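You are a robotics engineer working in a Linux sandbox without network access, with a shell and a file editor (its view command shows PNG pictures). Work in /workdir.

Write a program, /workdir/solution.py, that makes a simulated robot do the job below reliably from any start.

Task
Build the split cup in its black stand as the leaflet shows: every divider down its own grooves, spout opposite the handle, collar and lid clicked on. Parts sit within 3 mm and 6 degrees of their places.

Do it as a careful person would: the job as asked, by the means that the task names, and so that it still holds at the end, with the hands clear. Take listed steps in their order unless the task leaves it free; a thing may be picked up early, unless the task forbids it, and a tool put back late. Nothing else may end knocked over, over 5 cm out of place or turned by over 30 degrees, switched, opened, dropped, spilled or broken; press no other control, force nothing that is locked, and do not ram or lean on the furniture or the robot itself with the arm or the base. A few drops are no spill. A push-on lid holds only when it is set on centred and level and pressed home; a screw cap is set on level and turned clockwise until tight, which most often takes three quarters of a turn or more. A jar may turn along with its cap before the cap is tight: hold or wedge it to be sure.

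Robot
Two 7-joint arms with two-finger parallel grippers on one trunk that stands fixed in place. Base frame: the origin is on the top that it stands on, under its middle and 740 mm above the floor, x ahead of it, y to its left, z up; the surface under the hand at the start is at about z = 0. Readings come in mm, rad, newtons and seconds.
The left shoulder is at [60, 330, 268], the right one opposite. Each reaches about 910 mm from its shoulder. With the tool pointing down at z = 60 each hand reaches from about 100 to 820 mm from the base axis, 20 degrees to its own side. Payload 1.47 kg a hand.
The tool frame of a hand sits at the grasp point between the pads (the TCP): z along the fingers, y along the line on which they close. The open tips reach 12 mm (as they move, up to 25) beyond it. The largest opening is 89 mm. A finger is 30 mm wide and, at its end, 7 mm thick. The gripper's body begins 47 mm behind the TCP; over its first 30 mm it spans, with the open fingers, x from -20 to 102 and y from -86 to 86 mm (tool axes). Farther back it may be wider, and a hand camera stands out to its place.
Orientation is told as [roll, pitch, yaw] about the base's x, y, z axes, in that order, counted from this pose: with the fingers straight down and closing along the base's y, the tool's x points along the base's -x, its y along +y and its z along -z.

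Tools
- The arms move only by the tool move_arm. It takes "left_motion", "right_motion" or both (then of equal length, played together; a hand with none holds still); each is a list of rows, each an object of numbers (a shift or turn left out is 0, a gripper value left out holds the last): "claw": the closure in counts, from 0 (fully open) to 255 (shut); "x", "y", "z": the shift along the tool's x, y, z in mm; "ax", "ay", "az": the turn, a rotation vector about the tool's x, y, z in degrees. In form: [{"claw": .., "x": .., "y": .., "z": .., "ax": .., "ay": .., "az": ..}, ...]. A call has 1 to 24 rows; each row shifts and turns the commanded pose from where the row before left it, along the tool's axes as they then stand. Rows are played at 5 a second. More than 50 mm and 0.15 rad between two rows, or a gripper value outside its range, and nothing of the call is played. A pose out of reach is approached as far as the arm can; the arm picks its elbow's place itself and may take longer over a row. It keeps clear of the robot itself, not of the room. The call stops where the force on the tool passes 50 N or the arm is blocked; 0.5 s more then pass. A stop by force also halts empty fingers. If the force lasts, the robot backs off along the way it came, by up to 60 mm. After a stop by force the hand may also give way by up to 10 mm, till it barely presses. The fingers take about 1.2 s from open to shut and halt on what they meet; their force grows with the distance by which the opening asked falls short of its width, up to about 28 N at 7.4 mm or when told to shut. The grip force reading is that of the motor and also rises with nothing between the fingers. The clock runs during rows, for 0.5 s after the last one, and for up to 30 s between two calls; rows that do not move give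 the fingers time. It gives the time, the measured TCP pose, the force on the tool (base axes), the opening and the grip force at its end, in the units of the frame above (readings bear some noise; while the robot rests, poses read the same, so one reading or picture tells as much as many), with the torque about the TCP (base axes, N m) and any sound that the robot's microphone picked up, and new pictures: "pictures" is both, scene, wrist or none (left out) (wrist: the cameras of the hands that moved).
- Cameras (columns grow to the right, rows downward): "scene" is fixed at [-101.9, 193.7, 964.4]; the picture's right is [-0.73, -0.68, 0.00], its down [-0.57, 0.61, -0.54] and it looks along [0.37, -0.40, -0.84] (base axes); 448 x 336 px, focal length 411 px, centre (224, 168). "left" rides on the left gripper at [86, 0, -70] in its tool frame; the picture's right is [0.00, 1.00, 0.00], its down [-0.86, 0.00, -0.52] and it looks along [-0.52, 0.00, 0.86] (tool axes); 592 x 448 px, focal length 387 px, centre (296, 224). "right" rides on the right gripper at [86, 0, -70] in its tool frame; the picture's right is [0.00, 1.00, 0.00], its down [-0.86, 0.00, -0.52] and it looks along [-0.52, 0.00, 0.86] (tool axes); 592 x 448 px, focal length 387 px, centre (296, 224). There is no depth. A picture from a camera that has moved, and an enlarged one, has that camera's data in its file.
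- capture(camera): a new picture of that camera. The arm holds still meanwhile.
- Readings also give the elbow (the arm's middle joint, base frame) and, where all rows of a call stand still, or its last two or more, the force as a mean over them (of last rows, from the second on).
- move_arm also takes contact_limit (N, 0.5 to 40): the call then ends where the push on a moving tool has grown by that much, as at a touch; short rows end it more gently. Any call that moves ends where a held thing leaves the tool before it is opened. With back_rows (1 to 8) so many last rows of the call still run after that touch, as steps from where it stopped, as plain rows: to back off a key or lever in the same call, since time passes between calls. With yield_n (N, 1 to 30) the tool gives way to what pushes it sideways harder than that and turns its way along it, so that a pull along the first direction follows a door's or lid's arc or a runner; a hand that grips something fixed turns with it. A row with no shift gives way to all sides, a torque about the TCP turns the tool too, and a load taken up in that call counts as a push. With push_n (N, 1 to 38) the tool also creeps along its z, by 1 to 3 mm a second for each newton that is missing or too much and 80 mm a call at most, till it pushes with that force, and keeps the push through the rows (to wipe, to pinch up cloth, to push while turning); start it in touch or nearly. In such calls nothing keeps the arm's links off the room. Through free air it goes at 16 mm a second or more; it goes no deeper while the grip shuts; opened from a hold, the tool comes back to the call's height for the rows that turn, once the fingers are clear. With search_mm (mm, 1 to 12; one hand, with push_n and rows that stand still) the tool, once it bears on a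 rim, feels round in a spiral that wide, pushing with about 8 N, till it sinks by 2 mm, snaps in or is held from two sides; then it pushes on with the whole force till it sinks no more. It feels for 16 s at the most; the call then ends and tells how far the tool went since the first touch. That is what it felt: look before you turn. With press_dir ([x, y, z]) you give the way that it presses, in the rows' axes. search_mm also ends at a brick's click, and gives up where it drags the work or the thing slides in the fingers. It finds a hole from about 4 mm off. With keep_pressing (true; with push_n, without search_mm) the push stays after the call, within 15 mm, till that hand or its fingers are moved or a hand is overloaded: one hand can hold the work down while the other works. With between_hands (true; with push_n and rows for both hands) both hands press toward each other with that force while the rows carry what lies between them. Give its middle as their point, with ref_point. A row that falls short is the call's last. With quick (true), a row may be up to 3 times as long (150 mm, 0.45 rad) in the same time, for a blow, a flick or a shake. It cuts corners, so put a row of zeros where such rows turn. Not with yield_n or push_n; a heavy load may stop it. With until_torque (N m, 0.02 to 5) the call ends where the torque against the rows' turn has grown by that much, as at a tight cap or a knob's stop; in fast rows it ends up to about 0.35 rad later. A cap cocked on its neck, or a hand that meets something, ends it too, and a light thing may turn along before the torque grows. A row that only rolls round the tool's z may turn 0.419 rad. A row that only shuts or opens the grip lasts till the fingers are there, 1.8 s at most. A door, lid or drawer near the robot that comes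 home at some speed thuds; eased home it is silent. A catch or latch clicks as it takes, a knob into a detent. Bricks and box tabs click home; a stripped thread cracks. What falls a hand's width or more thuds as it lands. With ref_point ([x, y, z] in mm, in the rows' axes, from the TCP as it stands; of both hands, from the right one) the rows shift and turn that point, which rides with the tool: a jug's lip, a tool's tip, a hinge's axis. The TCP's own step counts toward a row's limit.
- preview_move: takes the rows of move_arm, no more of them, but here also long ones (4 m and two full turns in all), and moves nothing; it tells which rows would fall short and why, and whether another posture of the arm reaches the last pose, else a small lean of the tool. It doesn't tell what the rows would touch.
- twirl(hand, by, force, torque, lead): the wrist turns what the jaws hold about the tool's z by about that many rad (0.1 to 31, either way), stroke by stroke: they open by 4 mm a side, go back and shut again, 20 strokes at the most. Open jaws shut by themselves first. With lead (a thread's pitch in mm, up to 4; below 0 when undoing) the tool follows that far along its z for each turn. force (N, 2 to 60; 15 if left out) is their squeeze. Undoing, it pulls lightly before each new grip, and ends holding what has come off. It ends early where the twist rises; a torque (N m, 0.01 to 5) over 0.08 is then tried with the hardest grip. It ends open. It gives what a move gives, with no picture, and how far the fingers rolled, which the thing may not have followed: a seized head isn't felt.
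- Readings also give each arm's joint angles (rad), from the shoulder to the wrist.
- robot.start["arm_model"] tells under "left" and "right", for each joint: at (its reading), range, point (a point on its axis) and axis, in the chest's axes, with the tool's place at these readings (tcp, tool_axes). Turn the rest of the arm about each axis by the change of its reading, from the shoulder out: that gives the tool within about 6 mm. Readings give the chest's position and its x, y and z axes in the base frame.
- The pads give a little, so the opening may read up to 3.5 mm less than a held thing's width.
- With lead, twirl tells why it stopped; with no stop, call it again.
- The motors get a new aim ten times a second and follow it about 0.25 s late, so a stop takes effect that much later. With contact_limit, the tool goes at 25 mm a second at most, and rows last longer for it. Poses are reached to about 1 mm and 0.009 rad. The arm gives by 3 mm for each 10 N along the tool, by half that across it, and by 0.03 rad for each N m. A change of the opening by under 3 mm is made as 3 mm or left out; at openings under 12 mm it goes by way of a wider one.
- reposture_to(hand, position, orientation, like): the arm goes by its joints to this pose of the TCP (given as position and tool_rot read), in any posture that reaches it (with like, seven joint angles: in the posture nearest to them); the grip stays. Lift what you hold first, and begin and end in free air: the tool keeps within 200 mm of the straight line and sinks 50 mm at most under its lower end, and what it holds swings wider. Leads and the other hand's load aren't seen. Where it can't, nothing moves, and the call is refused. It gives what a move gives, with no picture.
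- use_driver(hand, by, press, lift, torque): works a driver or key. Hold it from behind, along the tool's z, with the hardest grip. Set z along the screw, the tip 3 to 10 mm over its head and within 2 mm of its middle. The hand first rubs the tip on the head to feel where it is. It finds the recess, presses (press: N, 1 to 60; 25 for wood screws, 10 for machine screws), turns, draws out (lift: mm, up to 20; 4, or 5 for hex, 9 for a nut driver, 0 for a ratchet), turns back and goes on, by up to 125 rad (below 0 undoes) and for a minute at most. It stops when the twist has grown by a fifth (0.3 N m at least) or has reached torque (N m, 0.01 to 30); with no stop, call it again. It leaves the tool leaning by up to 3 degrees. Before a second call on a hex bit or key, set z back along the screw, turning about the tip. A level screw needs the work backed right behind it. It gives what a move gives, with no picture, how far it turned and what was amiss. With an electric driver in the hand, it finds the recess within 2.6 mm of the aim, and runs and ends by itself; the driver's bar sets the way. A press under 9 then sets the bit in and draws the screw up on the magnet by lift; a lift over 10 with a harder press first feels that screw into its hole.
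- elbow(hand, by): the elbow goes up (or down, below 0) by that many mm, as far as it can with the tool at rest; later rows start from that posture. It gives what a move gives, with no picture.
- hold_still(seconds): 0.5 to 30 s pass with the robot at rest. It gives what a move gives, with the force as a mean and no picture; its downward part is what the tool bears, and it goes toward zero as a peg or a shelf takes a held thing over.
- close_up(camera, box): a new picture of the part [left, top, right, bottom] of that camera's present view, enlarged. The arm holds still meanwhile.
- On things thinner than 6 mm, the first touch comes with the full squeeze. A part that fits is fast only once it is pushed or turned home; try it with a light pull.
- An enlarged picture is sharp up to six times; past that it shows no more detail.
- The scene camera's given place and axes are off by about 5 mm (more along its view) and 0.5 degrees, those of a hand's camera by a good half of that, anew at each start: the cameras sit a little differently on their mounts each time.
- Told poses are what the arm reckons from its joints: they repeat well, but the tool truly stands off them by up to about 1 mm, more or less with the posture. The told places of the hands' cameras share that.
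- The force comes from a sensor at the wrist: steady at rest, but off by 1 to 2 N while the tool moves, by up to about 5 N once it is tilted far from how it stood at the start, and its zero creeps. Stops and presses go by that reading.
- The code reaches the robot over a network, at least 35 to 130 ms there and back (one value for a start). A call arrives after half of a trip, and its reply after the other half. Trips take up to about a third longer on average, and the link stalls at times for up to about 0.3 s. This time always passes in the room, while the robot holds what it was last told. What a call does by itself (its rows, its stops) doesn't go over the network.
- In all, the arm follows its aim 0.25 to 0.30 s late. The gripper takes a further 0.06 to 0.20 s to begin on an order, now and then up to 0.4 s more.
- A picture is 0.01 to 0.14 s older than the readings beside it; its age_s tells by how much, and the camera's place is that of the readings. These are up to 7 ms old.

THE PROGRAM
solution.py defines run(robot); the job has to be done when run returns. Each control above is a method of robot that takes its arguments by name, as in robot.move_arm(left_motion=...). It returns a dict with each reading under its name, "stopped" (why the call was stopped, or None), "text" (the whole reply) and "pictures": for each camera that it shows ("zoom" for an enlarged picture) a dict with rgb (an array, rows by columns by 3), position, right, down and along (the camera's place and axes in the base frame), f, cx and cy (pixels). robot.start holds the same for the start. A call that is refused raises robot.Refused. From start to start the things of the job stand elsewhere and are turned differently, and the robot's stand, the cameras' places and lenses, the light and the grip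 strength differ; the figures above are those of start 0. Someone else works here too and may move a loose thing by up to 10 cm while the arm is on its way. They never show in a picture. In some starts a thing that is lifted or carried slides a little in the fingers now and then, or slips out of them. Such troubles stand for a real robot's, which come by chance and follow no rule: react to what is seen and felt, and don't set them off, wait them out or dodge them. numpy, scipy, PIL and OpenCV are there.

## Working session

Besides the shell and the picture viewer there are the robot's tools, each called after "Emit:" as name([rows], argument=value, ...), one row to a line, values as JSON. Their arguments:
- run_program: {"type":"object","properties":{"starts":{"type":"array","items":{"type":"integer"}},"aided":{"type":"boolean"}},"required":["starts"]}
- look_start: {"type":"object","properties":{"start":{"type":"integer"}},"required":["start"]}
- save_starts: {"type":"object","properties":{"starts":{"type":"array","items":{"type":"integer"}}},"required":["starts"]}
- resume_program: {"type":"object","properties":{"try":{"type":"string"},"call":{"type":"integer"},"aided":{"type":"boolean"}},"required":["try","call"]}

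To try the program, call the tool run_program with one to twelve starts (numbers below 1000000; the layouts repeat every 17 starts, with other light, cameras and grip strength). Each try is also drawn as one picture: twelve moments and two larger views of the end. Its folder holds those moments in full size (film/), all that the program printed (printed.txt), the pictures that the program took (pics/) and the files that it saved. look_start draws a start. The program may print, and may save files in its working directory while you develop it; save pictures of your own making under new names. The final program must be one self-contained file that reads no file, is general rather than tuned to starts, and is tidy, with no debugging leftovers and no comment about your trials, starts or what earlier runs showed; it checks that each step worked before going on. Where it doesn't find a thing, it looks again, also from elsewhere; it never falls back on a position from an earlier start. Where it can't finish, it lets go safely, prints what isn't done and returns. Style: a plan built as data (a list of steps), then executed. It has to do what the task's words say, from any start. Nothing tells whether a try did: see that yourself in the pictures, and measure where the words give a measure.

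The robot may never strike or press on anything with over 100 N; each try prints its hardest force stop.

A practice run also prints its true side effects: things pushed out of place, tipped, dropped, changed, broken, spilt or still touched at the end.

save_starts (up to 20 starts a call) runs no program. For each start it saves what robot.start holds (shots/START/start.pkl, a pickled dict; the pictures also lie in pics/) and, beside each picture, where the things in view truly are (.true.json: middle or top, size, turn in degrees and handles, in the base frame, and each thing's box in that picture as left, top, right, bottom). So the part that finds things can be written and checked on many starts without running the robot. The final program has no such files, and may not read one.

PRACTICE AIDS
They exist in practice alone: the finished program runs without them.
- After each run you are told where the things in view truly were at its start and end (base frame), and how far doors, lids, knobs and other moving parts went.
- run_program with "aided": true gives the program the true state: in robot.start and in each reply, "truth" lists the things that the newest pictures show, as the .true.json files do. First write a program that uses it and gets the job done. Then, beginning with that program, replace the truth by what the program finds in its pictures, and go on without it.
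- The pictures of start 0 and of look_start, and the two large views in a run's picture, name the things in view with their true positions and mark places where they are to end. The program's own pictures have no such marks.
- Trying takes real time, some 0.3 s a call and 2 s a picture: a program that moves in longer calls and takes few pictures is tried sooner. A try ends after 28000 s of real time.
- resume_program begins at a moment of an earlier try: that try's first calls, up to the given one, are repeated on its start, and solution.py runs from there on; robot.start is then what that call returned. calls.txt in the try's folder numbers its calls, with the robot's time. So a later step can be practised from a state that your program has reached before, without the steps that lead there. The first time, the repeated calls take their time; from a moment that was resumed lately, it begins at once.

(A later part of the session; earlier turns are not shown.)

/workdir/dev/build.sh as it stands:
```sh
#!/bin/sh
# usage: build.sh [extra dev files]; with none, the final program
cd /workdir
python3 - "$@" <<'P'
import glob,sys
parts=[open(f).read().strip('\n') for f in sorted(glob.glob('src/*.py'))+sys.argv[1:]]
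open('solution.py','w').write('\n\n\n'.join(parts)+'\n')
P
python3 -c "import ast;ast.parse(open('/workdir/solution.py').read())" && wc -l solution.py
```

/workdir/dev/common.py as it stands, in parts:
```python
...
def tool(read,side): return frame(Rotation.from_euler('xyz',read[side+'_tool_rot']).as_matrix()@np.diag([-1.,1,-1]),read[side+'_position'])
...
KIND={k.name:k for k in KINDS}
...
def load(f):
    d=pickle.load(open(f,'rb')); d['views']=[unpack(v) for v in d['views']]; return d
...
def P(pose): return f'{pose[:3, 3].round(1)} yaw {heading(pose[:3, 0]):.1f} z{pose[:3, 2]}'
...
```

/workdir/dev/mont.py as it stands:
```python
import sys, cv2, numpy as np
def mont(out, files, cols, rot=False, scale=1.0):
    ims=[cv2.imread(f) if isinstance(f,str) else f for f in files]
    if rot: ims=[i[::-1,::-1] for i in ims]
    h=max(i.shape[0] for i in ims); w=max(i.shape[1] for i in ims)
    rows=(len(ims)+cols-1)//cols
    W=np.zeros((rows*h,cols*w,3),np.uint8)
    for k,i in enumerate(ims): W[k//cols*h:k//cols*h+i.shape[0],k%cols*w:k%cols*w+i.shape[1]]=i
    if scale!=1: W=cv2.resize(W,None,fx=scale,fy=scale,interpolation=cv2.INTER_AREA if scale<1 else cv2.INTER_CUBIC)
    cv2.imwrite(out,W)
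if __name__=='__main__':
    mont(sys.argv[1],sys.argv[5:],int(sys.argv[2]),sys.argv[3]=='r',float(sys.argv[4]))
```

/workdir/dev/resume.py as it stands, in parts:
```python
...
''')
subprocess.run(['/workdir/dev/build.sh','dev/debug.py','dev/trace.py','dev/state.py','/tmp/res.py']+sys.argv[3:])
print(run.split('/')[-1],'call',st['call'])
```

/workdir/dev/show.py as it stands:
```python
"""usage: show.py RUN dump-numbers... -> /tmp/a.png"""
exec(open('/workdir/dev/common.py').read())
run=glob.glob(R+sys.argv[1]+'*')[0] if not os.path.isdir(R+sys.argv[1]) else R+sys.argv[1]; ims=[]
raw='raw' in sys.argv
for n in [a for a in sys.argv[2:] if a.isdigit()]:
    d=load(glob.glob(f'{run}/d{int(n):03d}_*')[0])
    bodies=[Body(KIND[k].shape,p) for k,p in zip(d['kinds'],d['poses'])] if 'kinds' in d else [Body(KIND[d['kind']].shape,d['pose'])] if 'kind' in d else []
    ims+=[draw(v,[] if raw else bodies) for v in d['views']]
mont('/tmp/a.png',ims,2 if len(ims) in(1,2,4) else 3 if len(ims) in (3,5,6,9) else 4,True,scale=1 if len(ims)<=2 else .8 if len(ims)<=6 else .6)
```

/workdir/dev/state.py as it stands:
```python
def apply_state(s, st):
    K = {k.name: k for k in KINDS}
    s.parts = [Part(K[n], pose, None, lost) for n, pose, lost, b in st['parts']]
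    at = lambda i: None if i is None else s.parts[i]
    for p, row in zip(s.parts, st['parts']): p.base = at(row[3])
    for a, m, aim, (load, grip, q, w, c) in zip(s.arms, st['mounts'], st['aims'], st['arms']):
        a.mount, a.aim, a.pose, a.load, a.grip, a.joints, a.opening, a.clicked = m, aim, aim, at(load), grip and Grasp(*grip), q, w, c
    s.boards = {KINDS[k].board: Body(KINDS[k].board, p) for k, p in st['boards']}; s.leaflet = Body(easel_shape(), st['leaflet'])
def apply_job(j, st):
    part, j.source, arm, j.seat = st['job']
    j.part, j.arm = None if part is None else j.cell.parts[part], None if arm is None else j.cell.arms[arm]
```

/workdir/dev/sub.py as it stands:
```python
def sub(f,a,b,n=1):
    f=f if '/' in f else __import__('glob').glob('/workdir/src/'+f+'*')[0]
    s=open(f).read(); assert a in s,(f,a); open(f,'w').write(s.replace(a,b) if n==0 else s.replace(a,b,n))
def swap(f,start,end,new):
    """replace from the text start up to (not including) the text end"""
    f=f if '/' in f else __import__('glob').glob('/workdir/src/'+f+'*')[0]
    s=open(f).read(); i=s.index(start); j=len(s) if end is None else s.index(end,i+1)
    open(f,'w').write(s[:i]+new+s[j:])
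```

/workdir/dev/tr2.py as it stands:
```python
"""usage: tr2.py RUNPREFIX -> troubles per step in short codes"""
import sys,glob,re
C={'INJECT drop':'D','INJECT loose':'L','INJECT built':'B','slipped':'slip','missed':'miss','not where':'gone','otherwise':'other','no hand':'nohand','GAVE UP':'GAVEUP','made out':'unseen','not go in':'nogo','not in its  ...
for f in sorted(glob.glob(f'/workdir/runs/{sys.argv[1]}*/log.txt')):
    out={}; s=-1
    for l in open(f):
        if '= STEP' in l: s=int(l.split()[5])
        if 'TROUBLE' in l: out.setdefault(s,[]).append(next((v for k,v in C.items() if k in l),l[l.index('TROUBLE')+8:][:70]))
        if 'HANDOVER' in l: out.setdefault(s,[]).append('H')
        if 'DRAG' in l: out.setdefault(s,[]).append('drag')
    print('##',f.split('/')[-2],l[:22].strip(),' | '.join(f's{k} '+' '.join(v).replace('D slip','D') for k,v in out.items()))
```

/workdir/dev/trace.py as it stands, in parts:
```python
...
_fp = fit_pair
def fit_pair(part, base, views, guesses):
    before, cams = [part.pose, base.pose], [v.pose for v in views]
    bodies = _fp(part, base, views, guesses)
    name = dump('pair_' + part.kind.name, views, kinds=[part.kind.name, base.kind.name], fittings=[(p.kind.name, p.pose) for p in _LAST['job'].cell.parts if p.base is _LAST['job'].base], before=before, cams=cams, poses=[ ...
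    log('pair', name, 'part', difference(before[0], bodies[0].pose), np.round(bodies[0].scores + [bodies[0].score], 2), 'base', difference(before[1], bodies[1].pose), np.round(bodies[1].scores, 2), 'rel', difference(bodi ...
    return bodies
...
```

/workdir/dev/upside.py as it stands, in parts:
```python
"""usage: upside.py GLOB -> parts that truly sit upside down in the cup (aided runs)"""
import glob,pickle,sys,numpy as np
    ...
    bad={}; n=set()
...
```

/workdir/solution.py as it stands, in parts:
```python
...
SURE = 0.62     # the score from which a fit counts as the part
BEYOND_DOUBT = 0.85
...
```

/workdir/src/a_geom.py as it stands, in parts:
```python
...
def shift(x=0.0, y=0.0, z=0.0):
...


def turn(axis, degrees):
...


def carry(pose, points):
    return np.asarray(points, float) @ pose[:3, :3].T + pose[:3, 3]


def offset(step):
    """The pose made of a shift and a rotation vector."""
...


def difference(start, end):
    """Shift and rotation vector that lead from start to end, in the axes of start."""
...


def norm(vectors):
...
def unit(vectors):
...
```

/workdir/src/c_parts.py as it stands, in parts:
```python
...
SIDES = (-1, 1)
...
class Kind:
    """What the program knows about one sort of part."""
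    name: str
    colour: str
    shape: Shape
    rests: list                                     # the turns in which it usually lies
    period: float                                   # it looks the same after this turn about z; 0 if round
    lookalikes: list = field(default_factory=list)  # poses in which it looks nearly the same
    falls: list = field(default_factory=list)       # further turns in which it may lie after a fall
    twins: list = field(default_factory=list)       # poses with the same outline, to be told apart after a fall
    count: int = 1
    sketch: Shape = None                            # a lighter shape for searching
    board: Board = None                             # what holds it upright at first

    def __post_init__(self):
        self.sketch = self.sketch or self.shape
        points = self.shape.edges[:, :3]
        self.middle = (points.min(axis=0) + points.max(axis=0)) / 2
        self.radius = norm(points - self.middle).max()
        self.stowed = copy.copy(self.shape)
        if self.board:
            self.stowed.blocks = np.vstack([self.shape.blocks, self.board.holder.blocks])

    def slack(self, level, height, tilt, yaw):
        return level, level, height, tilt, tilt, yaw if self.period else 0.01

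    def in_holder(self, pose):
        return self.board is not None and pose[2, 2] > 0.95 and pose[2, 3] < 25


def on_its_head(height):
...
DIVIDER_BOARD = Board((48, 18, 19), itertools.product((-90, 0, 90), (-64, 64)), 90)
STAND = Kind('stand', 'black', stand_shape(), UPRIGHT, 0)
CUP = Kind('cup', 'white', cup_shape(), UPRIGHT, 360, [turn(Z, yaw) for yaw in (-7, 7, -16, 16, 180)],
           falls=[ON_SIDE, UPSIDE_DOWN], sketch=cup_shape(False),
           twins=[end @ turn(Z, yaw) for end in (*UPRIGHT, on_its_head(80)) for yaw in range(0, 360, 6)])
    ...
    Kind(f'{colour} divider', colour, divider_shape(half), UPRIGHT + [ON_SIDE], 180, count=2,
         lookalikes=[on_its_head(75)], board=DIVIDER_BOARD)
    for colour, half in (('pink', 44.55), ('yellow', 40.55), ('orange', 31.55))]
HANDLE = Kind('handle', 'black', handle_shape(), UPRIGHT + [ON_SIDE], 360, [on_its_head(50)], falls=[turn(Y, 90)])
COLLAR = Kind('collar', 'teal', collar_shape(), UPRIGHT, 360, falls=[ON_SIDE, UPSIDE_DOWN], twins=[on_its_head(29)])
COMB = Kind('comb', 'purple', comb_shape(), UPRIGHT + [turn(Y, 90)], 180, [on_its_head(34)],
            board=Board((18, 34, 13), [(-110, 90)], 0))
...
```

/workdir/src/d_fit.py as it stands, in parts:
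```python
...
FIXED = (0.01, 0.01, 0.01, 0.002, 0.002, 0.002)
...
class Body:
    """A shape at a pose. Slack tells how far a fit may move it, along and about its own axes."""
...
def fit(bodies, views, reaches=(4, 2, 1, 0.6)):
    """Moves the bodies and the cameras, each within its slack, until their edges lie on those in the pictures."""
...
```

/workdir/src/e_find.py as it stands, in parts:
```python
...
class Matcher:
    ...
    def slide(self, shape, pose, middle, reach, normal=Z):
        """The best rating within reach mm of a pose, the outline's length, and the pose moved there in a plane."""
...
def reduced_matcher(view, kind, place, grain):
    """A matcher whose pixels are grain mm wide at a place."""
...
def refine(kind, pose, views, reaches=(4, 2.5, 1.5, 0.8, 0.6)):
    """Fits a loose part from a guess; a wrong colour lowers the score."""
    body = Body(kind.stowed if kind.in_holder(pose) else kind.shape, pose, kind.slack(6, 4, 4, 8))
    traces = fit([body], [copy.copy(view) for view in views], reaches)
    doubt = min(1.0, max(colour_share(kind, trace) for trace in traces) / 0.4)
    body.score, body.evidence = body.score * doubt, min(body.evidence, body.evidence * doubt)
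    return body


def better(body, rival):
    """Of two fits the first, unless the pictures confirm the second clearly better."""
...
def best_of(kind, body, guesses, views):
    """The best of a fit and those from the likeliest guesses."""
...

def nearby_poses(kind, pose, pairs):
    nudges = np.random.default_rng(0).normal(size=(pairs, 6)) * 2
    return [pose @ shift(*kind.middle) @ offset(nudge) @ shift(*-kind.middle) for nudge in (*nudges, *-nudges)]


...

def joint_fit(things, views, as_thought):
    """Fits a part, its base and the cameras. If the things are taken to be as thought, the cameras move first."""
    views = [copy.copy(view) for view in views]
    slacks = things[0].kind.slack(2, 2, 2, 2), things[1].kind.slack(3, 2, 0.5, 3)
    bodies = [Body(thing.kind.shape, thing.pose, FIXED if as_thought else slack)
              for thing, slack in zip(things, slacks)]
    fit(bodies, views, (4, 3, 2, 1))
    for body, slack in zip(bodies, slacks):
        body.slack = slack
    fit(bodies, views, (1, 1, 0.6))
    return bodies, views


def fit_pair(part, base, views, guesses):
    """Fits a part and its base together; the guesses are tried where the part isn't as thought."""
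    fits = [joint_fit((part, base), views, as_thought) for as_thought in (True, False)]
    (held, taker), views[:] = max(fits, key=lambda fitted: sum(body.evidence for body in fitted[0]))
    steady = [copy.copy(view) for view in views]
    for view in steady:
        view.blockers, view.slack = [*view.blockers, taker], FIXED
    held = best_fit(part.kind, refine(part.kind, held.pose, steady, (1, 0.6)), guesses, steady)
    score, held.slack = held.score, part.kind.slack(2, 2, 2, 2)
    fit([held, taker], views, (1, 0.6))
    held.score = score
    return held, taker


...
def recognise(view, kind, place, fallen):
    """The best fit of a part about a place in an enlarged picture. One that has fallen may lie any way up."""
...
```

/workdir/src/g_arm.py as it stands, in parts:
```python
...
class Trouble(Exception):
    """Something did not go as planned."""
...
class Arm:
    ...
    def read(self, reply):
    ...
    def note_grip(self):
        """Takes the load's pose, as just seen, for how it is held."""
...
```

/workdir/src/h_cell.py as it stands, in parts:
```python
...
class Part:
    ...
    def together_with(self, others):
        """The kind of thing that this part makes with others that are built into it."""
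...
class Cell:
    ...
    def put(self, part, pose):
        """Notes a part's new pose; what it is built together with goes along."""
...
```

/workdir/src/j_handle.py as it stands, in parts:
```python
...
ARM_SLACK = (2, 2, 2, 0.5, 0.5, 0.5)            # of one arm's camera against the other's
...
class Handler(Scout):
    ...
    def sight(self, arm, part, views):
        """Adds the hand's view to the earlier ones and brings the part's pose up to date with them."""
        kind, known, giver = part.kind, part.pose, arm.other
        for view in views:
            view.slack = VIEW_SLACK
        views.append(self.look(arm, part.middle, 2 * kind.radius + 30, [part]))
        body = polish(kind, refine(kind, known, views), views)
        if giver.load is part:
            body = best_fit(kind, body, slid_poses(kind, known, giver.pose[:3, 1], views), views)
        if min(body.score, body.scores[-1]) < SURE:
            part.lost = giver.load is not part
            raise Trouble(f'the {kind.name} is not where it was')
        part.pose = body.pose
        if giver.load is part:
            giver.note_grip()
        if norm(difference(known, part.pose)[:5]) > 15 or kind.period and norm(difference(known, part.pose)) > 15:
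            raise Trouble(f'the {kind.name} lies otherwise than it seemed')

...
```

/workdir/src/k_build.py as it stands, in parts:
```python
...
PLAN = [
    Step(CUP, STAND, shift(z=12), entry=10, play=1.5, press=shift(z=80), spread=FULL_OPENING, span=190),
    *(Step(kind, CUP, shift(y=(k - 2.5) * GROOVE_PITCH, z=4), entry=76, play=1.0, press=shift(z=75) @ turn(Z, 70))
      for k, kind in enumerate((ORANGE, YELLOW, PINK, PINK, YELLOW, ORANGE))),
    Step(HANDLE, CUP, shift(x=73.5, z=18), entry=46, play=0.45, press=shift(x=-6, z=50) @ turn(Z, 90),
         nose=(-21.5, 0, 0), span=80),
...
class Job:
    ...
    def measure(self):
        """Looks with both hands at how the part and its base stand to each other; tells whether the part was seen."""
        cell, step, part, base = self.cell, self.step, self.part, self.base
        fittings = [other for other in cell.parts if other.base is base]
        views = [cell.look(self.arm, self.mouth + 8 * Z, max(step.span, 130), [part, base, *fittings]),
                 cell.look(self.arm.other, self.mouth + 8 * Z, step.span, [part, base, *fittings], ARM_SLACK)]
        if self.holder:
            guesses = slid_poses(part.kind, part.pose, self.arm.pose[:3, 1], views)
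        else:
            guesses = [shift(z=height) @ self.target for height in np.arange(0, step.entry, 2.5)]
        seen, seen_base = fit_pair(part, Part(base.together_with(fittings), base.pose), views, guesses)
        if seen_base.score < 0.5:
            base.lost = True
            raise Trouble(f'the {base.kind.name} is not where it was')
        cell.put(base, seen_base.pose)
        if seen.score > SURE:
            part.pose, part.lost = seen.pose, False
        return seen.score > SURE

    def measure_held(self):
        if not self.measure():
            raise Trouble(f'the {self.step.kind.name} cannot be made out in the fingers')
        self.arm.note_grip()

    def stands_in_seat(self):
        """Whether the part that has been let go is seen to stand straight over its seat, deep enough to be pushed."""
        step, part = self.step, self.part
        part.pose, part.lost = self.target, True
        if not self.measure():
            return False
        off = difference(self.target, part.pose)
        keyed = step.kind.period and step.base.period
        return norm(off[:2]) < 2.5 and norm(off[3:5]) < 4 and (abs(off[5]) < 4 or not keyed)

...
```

```bash
cd /workdir && cat > /tmp/t3.py <<'P'
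exec(open('/workdir/dev/common.py').read())
import collections
def telltale(k):
    s=copy.copy(k.shape); e=s.edges; f=k.lookalikes[0]
    p=carry(f,e[:,:3]); a=e[:,3:6]@f[:3,:3].T
    same=(cdist(e[:,:3],p)<1.5)&(np.abs(e[:,3:6]@a.T)>.99)
    s.edges=e[~same.any(axis=1)]; return s
T={k:telltale(k) for k in (*DIVIDERS,HANDLE,COMB)}; print({k.name:len(s.edges) for k,s in T.items()})
def ev(shape,pose,views):
    b=Body(shape,pose,FIXED); fit([b],[copy.copy(v) for v in views],(.6,)); return b.evidence
S=collections.defaultdict(list)
for f in sorted(glob.glob(R+'02[1-8]*/d*_*.pkl')):
    if not any(n in f for n in ('handle','divider')): continue
    d=pickle.load(open(f,'rb')); tag=f.split('/')[-1].split('_')[1]
    if tag=='pair':
        k=KIND[d['kinds'][0]]; pose=d['poses'][0]
        st=next(s for s in PLAN if s.kind is k)
        if difference(d['poses'][1],pose)[2]-st.seat[2,3]-st.entry<8: continue
    else:
        k=KIND[d['kind']]; pose=d['pose']
        if k.board and abs(pose[2,2])>.95 and carry(pose,k.middle)[2]<60: continue
    d=load(f); V=d['views']
    if tag=='pair':
        for v in V: v.blockers.append(Body(KIND[d['kinds'][1]].shape,d['poses'][1]))
        V[1].slack=ARM_SLACK
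    b=Body(k.shape,pose,(2,)*6); fit([b],V,(2,1,.6,.6))
    if b.score<.7: continue
    for v in V: v.slack=FIXED
    sign=-1 if '023_start142' in f and 29<=int(f.split('/')[-1][1:4])<=36 else 1
    o=b.pose@k.lookalikes[0]
    r=[sign*(ev(s,b.pose,V)-ev(s,o,V)) for s in (k.shape,T[k])]
    S[k.name.split()[-1],tag+str(len(V))].append(r)
    if r[1]<-1: print(f[14:],np.round(r),round(b.score,2))
for k in sorted(S):
    a=np.array(S[k]); print(k,len(a),*[np.percentile(a[:,i],[0,5,15,50]).round(1) for i in (0,1)])
P
python3 /tmp/t3.py
```

```text
{'pink divider': 28, 'yellow divider': 28, 'orange divider': 28, 'handle': 44, 'comb': 284}
021_start103/d049_sight_handle.pkl [  5. -13.] 0.95
021_start103/d051_sight_handle.pkl [ 2. -7.] 0.95
022_start126/d035_rec_orange_divider.pkl [-2. -2.] 0.85
022_start126/d095_rec_handle.pkl [12. -2.] 0.91
022_start126/d107_rec_handle.pkl [ 0. -5.] 0.71
026_start149/d012_sight_pink_divider.pkl [-16. -15.] 0.86
026_start149/d014_sight_pink_divider.pkl [-1. -3.] 0.98
('divider', 'pair2') 112 [ 1.1  5.5  8.6 12.7] [ 1.2  5.8  9.  13.3]
('divider', 'rec1') 43 [-1.7  0.3  5.2  9.7] [-1.7  0.9  5.3  9.6]
('divider', 'sight1') 58 [-0.8  3.9  6.   9.6] [-3.5  4.4  6.3  8.9]
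('divider', 'sight2') 49 [-16.4   6.3  12.9  17.9] [-15.1   7.8  12.6  17. ]
('handle', 'pair2') 17 [10.  20.2 23.8 25.9] [-0.9  7.7 10.7 15.6]
('handle', 'rec1') 49 [ 0.   0.8 17.3 39. ] [-4.9  0.   6.2 15.4]
('handle', 'sight1') 43 [ 1.7 16.  23.8 41.7] [-13.3   4.4   6.5  17.4]
('handle', 'sight2') 37 [24.5 32.7 39.  53.6] [ 2.  11.6 14.4 22.9]
```

```bash
cd /workdir && python3 - <<'P'
exec(open('dev/sub.py').read())
sub('c_',"""    count: int = 1
""","""    reverse: np.ndarray = None                      # on its head in this pose, it differs in a few edges only
    count: int = 1
""")
sub('c_',"         lookalikes=[on_its_head(75)], board=DIVIDER_BOARD)","         reverse=on_its_head(75), board=DIVIDER_BOARD)")
sub('c_',"360, [on_its_head(50)], falls=[turn(Y, 90)])","360, falls=[turn(Y, 90)], reverse=on_its_head(50))")
sub('c_',"180, [on_its_head(34)],","180, reverse=on_its_head(34),")
swap('e_',"def nearby_poses(","def joint_fit",'''def right_way_up(kind, body, views):
    """A fit, or the same on its head if the pictures speak for that."""
    if kind.reverse is None or kind.in_holder(body.pose):
        return body
    same, reversed_ = ways = [Body(kind.shape, pose, FIXED) for pose in (body.pose, body.pose @ kind.reverse)]
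    for way in ways:
        fit([way], [copy.copy(view) for view in views], (2, 1, 0.6))
    if reversed_.evidence > same.evidence + 3 or kind.in_holder(reversed_.pose):
        return refine(kind, reversed_.pose, views, (2, 1, 0.6))
    return body


def polish(kind, body, views):
    """Fits again from poses that look much the same, and from nearby ones while the fit leaves a doubt."""
    if body.pose[2, 2] < 0.9 and body.score > 0.5:
        body = best_of(kind, body, [body.pose @ twin for twin in kind.twins], views)
    for count, nudge in enumerate(np.random.default_rng(0).normal(size=(10, 6)) * 2):
        if 0.3 < body.score < (BEYOND_DOUBT if count < 3 else SURE):
            for pose in [body.pose @ about(kind.middle, offset(side * nudge)) for side in SIDES]:
                body = better(body, refine(kind, pose, views, (2, 1, 0.6)))
    for other in kind.lookalikes * (1 if body.score > BEYOND_DOUBT else 2):
        body = better(body, refine(kind, body.pose @ other, views, (2, 1, 0.6)))
    return right_way_up(kind, body, views)


def slid_poses(kind, pose, tool, views):
    """The likeliest poses into which a part may have slid, swung or twisted between the pads of a tool."""
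    middle, normal = carry(pose, kind.middle), tool[:3, 1]
    view = max(views, key=lambda view: abs(unit(middle - view.eye) @ normal))
    matcher = reduced_matcher(view, kind, middle, 1.0)
    swung = (about(middle, turn(normal, swing)) @ pose for swing in range(-88, 89, 4))
    rated = sorted((matcher.slide(kind.sketch, pose, kind.middle, 30, normal) for pose in swung), key=merit)
    yield from (pose for _, _, pose in rated[:10])
    yield from (about(tool[:3, 3], turn(pose[:3, 2], twist)) @ pose for twist in np.linspace(-7.5, 7.5, 10))


''')
sub('a_',"def carry(","""def about(point, move):
    \"\"\"A move made about a point instead of the origin.\"\"\"
    return shift(*point) @ move @ shift(*-point)


def carry(""")
sub('j_',"slid_poses(kind, known, giver.pose[:3, 1], views)","slid_poses(kind, known, giver.pose, views)")
sub('k_',"slid_poses(part.kind, part.pose, self.arm.pose[:3, 1], views)","slid_poses(part.kind, part.pose, self.arm.pose, views)")
sub('k_',"""        cell.put(base, seen_base.pose)
        if seen.score > SURE:
""","""        cell.put(base, seen_base.pose)
        if self.holder:
            seen = right_way_up(part.kind, seen, steadied(views, seen_base))
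        if seen.score > SURE:
""")
swap('k_',"    def measure_held(","    def stands_in_seat",'''    def measure_held(self):
        before = self.part.pose
        if not self.measure():
            raise Trouble(f'the {self.step.kind.name} cannot be made out in the fingers')
        self.arm.note_grip()
        if norm(difference(before, self.part.pose)[3:]) > 20:
            raise Trouble(f'the {self.step.kind.name} has turned in the fingers')

''')
sub('e_',"""    steady = [copy.copy(view) for view in views]
    for view in steady:
        view.blockers, view.slack = [*view.blockers, taker], FIXED
""","""    steady = steadied(views, taker)
""")
sub('e_',"def fit_pair(",'''def steadied(views, body):
    """The views with their cameras fixed and one more body in the way."""
    views = [copy.copy(view) for view in views]
    for view in views:
        view.blockers, view.slack = [*view.blockers, body], FIXED
    return views


def fit_pair(''')
sub('e_',"for trace in traces) / 0.4)","for trace in traces) / 0.5)")
sub('dev/trace.py',"normal=_LAST['job'].holder and _LAST['job'].arm.pose[:3, 1])","normal=_LAST['job'].holder and _LAST['job'].arm.pose[:3, 1], tool=_LAST['job'].arm.pose)")
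sub('dev/tr2.py',"'slipped':'slip',","'slipped':'slip','has turned':'turned',")
P
cat > /tmp/t4.py <<'P'
exec(open('/workdir/dev/common.py').read())
import collections
C=collections.Counter(); half=int(sys.argv[1])
if half==0:
    for n in (16,17,18):
        d=load(R+f'029_start204/d0{n}_pair_cup.pkl'); V=d['views']
        for v,c in zip(V,d['cams']): v.pose=c
        t=time.time(); h,b=fit_pair(Part(CUP,d['before'][0]),Part(STAND,d['before'][1]),V,slid_poses(CUP,d['before'][0],V[0].blockers[0].pose,V)); print(h.score,difference(d['before'][0],h.pose),time.time()-t)
    d=load(R+'029_start211/d002_rec_stand.pkl'); b=recognise(d['views'][0],STAND,d['place'],False); print(P(b.pose),b.score)
for f in sorted(glob.glob(R+'02[1-9]*/d*_*.pkl'))[half::2]:
    if not any(n in f for n in ('handle','divider','comb')): continue
    d=pickle.load(open(f,'rb')); tag=f.split('/')[-1].split('_')[1]
    if tag=='pair':
        if d['normal'] is None: continue
        k=KIND[d['kinds'][0]]; d=load(f); V=steadied(d['views'],Body(KIND[d['kinds'][1]].shape,d['poses'][1]))
        b=Body(k.shape,d['poses'][0],FIXED); fit([b],V,(.6,))
        if b.score<SURE: continue
        keep=right_way_up(k,b,V) is b
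        w=refine(k,b.pose@k.reverse,V,(1,.6)); mend=right_way_up(k,w,V) is not w
    else:
        k=KIND[d['kind']]; pose=d['pose']
        if k.board and abs(pose[2,2])>.95 and carry(pose,k.middle)[2]<60: continue
        V=load(f)['views']; b=refine(k,pose,V)
        if b.score<.7: continue
        keep=right_way_up(k,b,V) is b
        w=refine(k,b.pose@k.reverse,V); mend=right_way_up(k,w,V) is not w
    C[k.name.split()[-1],tag+str(len(V)),keep,mend]+=1
    if not keep: print(f[14:],mend)
for k in sorted(C): print(k,C[k])
P
python3 /tmp/t4.py 0 > /tmp/o0 2>&1 & python3 /tmp/t4.py 1 > /tmp/o1 2>&1; wait; cat /tmp/o0 /tmp/o1
```

```text
0.785209787389539 [-2.99  1.12  1.    1.1   0.02  3.72] 3.552896499633789
0.7653357674659492 [-3.1   1.25  1.1   1.21  0.09  3.74] 3.2726809978485107
0.7866444138497529 [-3.2   1.34  1.14  1.28  0.15  3.75] 3.2602627277374268
[365.  143.8  -0.5] yaw 3.2 z[-0.  0.  1.] 0.8807360040246935
021_start118/d031_pair_pink_divider.pkl False
023_start142/d029_rec_orange_divider.pkl False
023_start142/d031_sight_orange_divider.pkl False
023_start142/d033_sight_orange_divider.pkl False
023_start142/d035_pair_orange_divider.pkl False
023_start149/d094_pair_handle.pkl False
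('comb', 'pair2', True, True) 32
('comb', 'rec1', True, True) 2
('comb', 'sight1', True, True) 4
('comb', 'sight2', True, True) 5
('divider', 'pair2', False, False) 2
('divider', 'pair2', True, False) 10
('divider', 'pair2', True, True) 153
('divider', 'rec1', False, False) 1
('divider', 'rec1', True, False) 2
('divider', 'rec1', True, True) 23
('divider', 'sight1', True, False) 1
('divider', 'sight1', True, True) 34
('divider', 'sight2', False, False) 2
('divider', 'sight2', True, False) 2
('divider', 'sight2', True, True) 28
('handle', 'pair2', False, False) 1
('handle', 'pair2', True, True) 41
('handle', 'rec1', True, False) 3
('handle', 'rec1', True, True) 27
('handle', 'sight1', True, False) 3
('handle', 'sight1', True, True) 20
('handle', 'sight2', True, False) 1
('handle', 'sight2', True, True) 26
023_start142/d030_sight_orange_divider.pkl False
023_start142/d034_pair_orange_divider.pkl False
026_start149/d012_sight_pink_divider.pkl False
('comb', 'pair2', True, True) 32
('comb', 'rec1', True, True) 2
('comb', 'sight1', True, True) 4
('comb', 'sight2', True, True) 4
('divider', 'pair2', False, False) 1
('divider', 'pair2', True, False) 7
('divider', 'pair2', True, True) 158
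('divider', 'rec1', True, False) 1
('divider', 'rec1', True, True) 15
('divider', 'sight1', False, False) 1
('divider', 'sight1', True, False) 3
('divider', 'sight1', True, True) 36
('divider', 'sight2', False, False) 1
('divider', 'sight2', True, True) 19
('handle', 'pair2', True, False) 2
('handle', 'pair2', True, True) 39
('handle', 'rec1', True, True) 27
('handle', 'sight1', True, False) 2
('handle', 'sight1', True, True) 29
('handle', 'sight2', True, True) 19
```

```bash
cd /workdir
grep -h -E "d031_pair|d032_pair" runs/021_start118/log.txt | cut -c1-230; grep -h -E "d09[3-5]_pair" runs/023_start149/log.txt | cut -c1-230
cat > /tmp/t5.py <<'P'
exec(open('/workdir/dev/common.py').read())
for f in ('021_start118/d031_pair_pink_divider.pkl','023_start149/d094_pair_handle.pkl'):
    d=load(R+f); V=d['views']; k=KIND[d['kinds'][0]]
    for v,c in zip(V,d['cams']): v.pose=c
    base=Part(CUP,d['before'][1]); base=Part(base.together_with([Part(KIND[n],p) for n,p in d.get('fittings',[])]),base.pose)
    h,b=fit_pair(Part(k,d['before'][0]),base,V,[]); S=steadied(V,b)
    W=[Body(k.shape,p,FIXED) for p in (h.pose,h.pose@k.reverse)]
    for w in W: fit([w],S,(2,1,.6)); print(round(w.evidence,1),np.round(w.scores,2))
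P
python3 /tmp/t5.py; python3 dev/show.py 023_start149 94;  cp /tmp/a.png /tmp/b.png; python3 dev/show.py 021_start118 31
show(){ awk -v s="$2" '/= STEP/{on=($6==s)} on' runs/029_start$1/log.txt | grep -E "recognise|sight|GRASP|HANDOVER|TROUBLE|DRAG|best_fit" | cut -c1-200 | head -${3:-30}; echo; }; grep "recognise handle" runs/029_start206/log.txt; show 206 7
```

```text
[153 252s 378r] pair d031_pair_pink_divider.pkl part [-1.   -0.45  0.73 -0.09  0.49 -0.54] [0.96 0.88 0.91] base [-0.13  0.6  -0.17  0.13  0.03  0.06] [0.87 0.87] rel [  1.05  -6.01 100.81  -0.72   0.08 179.14]
[158 256s 383r] pair d032_pair_pink_divider.pkl part [-0.03 -0.13  0.05 -0.12 -0.06  0.07] [0.95 0.9  0.92] base [-0.12 -0.14  0.04 -0.06  0.04 -0.  ] [0.85 0.87] rel [  0.08  -6.15  81.41  -0.05  -0.48 179.9 ]
[491 842s 806r] pair d093_pair_handle.pkl part [-0.08  0.17 -0.18  0.32  0.21 -0.17] [0.77 0.9  0.83] base [ 0.28 -0.24  0.57  0.    0.01 -0.41] [0.94 0.95] rel [73.05  0.84 65.41  0.46  0.18 -0.1 ]
[496 846s 811r] pair d094_pair_handle.pkl part [ 0.07 -0.23  0.07 -0.5  -0.07  0.11] [0.76 0.91 0.85] base [ 0.    0.24 -0.1   0.03  0.08  0.27] [0.94 0.97] rel [73.5  -0.71 66.66 -0.47 -0.15 -0.25]
[501 850s 816r] pair d095_pair_handle.pkl part [-0.21  0.27 -0.17  0.46  0.1  -0.22] [0.75 0.96 0.88] base [-0.08 -0.14  0.19 -0.04 -0.01 -0.3 ] [0.95 0.95] rel [73.6   0.83 65.62  0.43  0.25 -0.17]
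117.4 [0.96 0.88]
121.0 [0.97 0.87]
112.5 [0.73 0.92]
113.9 [0.74 0.93]
[55 109s 174r] recognise handle [ 180. -360.   12.] -> [ 190.9 -376.1    4.4] yaw 43.5 z[-0.69  0.73  0.01] score 0.96 150 d013_rec_handle.pkl
[350 598s 696r] recognise handle [ 282. -271.   12.] -> [ 297.1 -289.7    5.1] yaw 43.7 z[-0.69  0.72  0.  ] score 0.97 154 d061_rec_handle.pkl
[323 515s 621r] sight handle [-0.23 -0.33 -0.04 -0.25  0.07 -0.42] [0.96] d059_sight_handle.pkl
[323 515s 646r] DRAG right [ 198.  -371.1   36.9] yaw 120.0 z[-0.21  0.37 -0.91] [107.25  89.99   0.  ]
[334 566s 671r] TROUBLE Trouble('no hand can get at the handle') <- fetch choose_grasp
[350 598s 696r] recognise handle [ 282. -271.   12.] -> [ 297.1 -289.7    5.1] yaw 43.7 z[-0.69  0.72  0.  ] score 0.97 154 d061_rec_handle.pkl
[350 598s 697r] GRASP handle right 80 width 46 cost 112 [ 253.  -243.5   23.3] yaw -46.3 z[ 0.42 -0.44 -0.79]
[353 605s 701r] sight handle [ 1.48 -1.47 -0.57 -0.87 -0.32 -0.19] [0.98] d062_sight_handle.pkl
[358 612s 705r] sight handle [-0.28 -0.18  0.25  0.06  0.13  0.1 ] [0.98 0.97] d063_sight_handle.pkl
```

View /tmp/b.png

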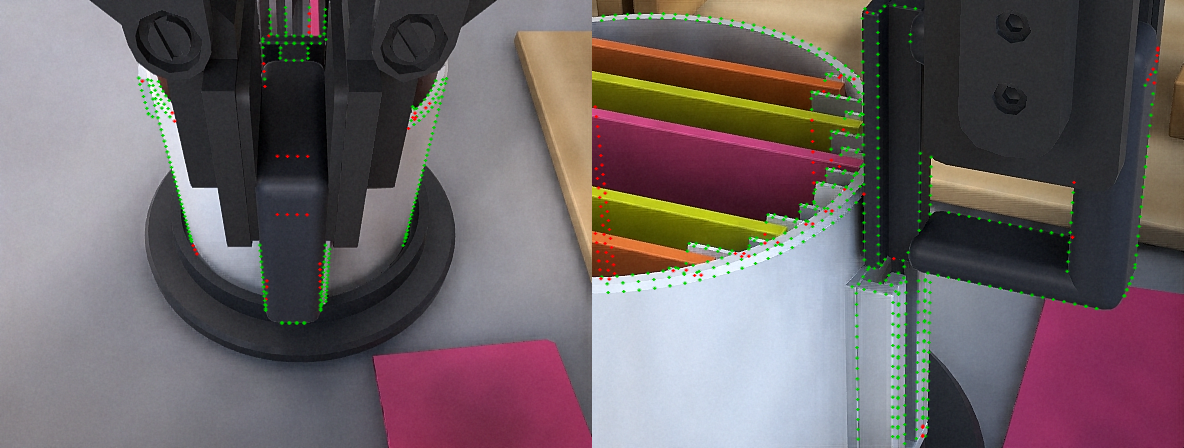

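```bash
cd /workdir && python3 - <<'P'
exec(open('dev/sub.py').read())
swap('e_',"def right_way_up(","def polish",'''def right_way_up(kind, body, views, margin=3):
    """A fit, or the same on its head if the pictures speak for that by some margin."""
    if kind.reverse is None or kind.in_holder(body.pose):
        return body
    same, flipped = ways = [Body(kind.shape, pose, FIXED) for pose in (body.pose, body.pose @ kind.reverse)]
    for way in ways:
        fit([way], [copy.copy(view) for view in views], (2, 1, 0.6))
    if flipped.evidence > same.evidence + margin or kind.in_holder(flipped.pose):
        return refine(kind, flipped.pose, views, (2, 1, 0.6))
    return body


''')
sub('k_',"steadied(views, seen_base))","steadied(views, seen_base), margin=7)")
P
echo "MAX_TRIES=12" > /tmp/l.py; sh dev/build.sh dev/debug.py dev/trace.py /tmp/l.py
```

```text
2059 solution.py
```

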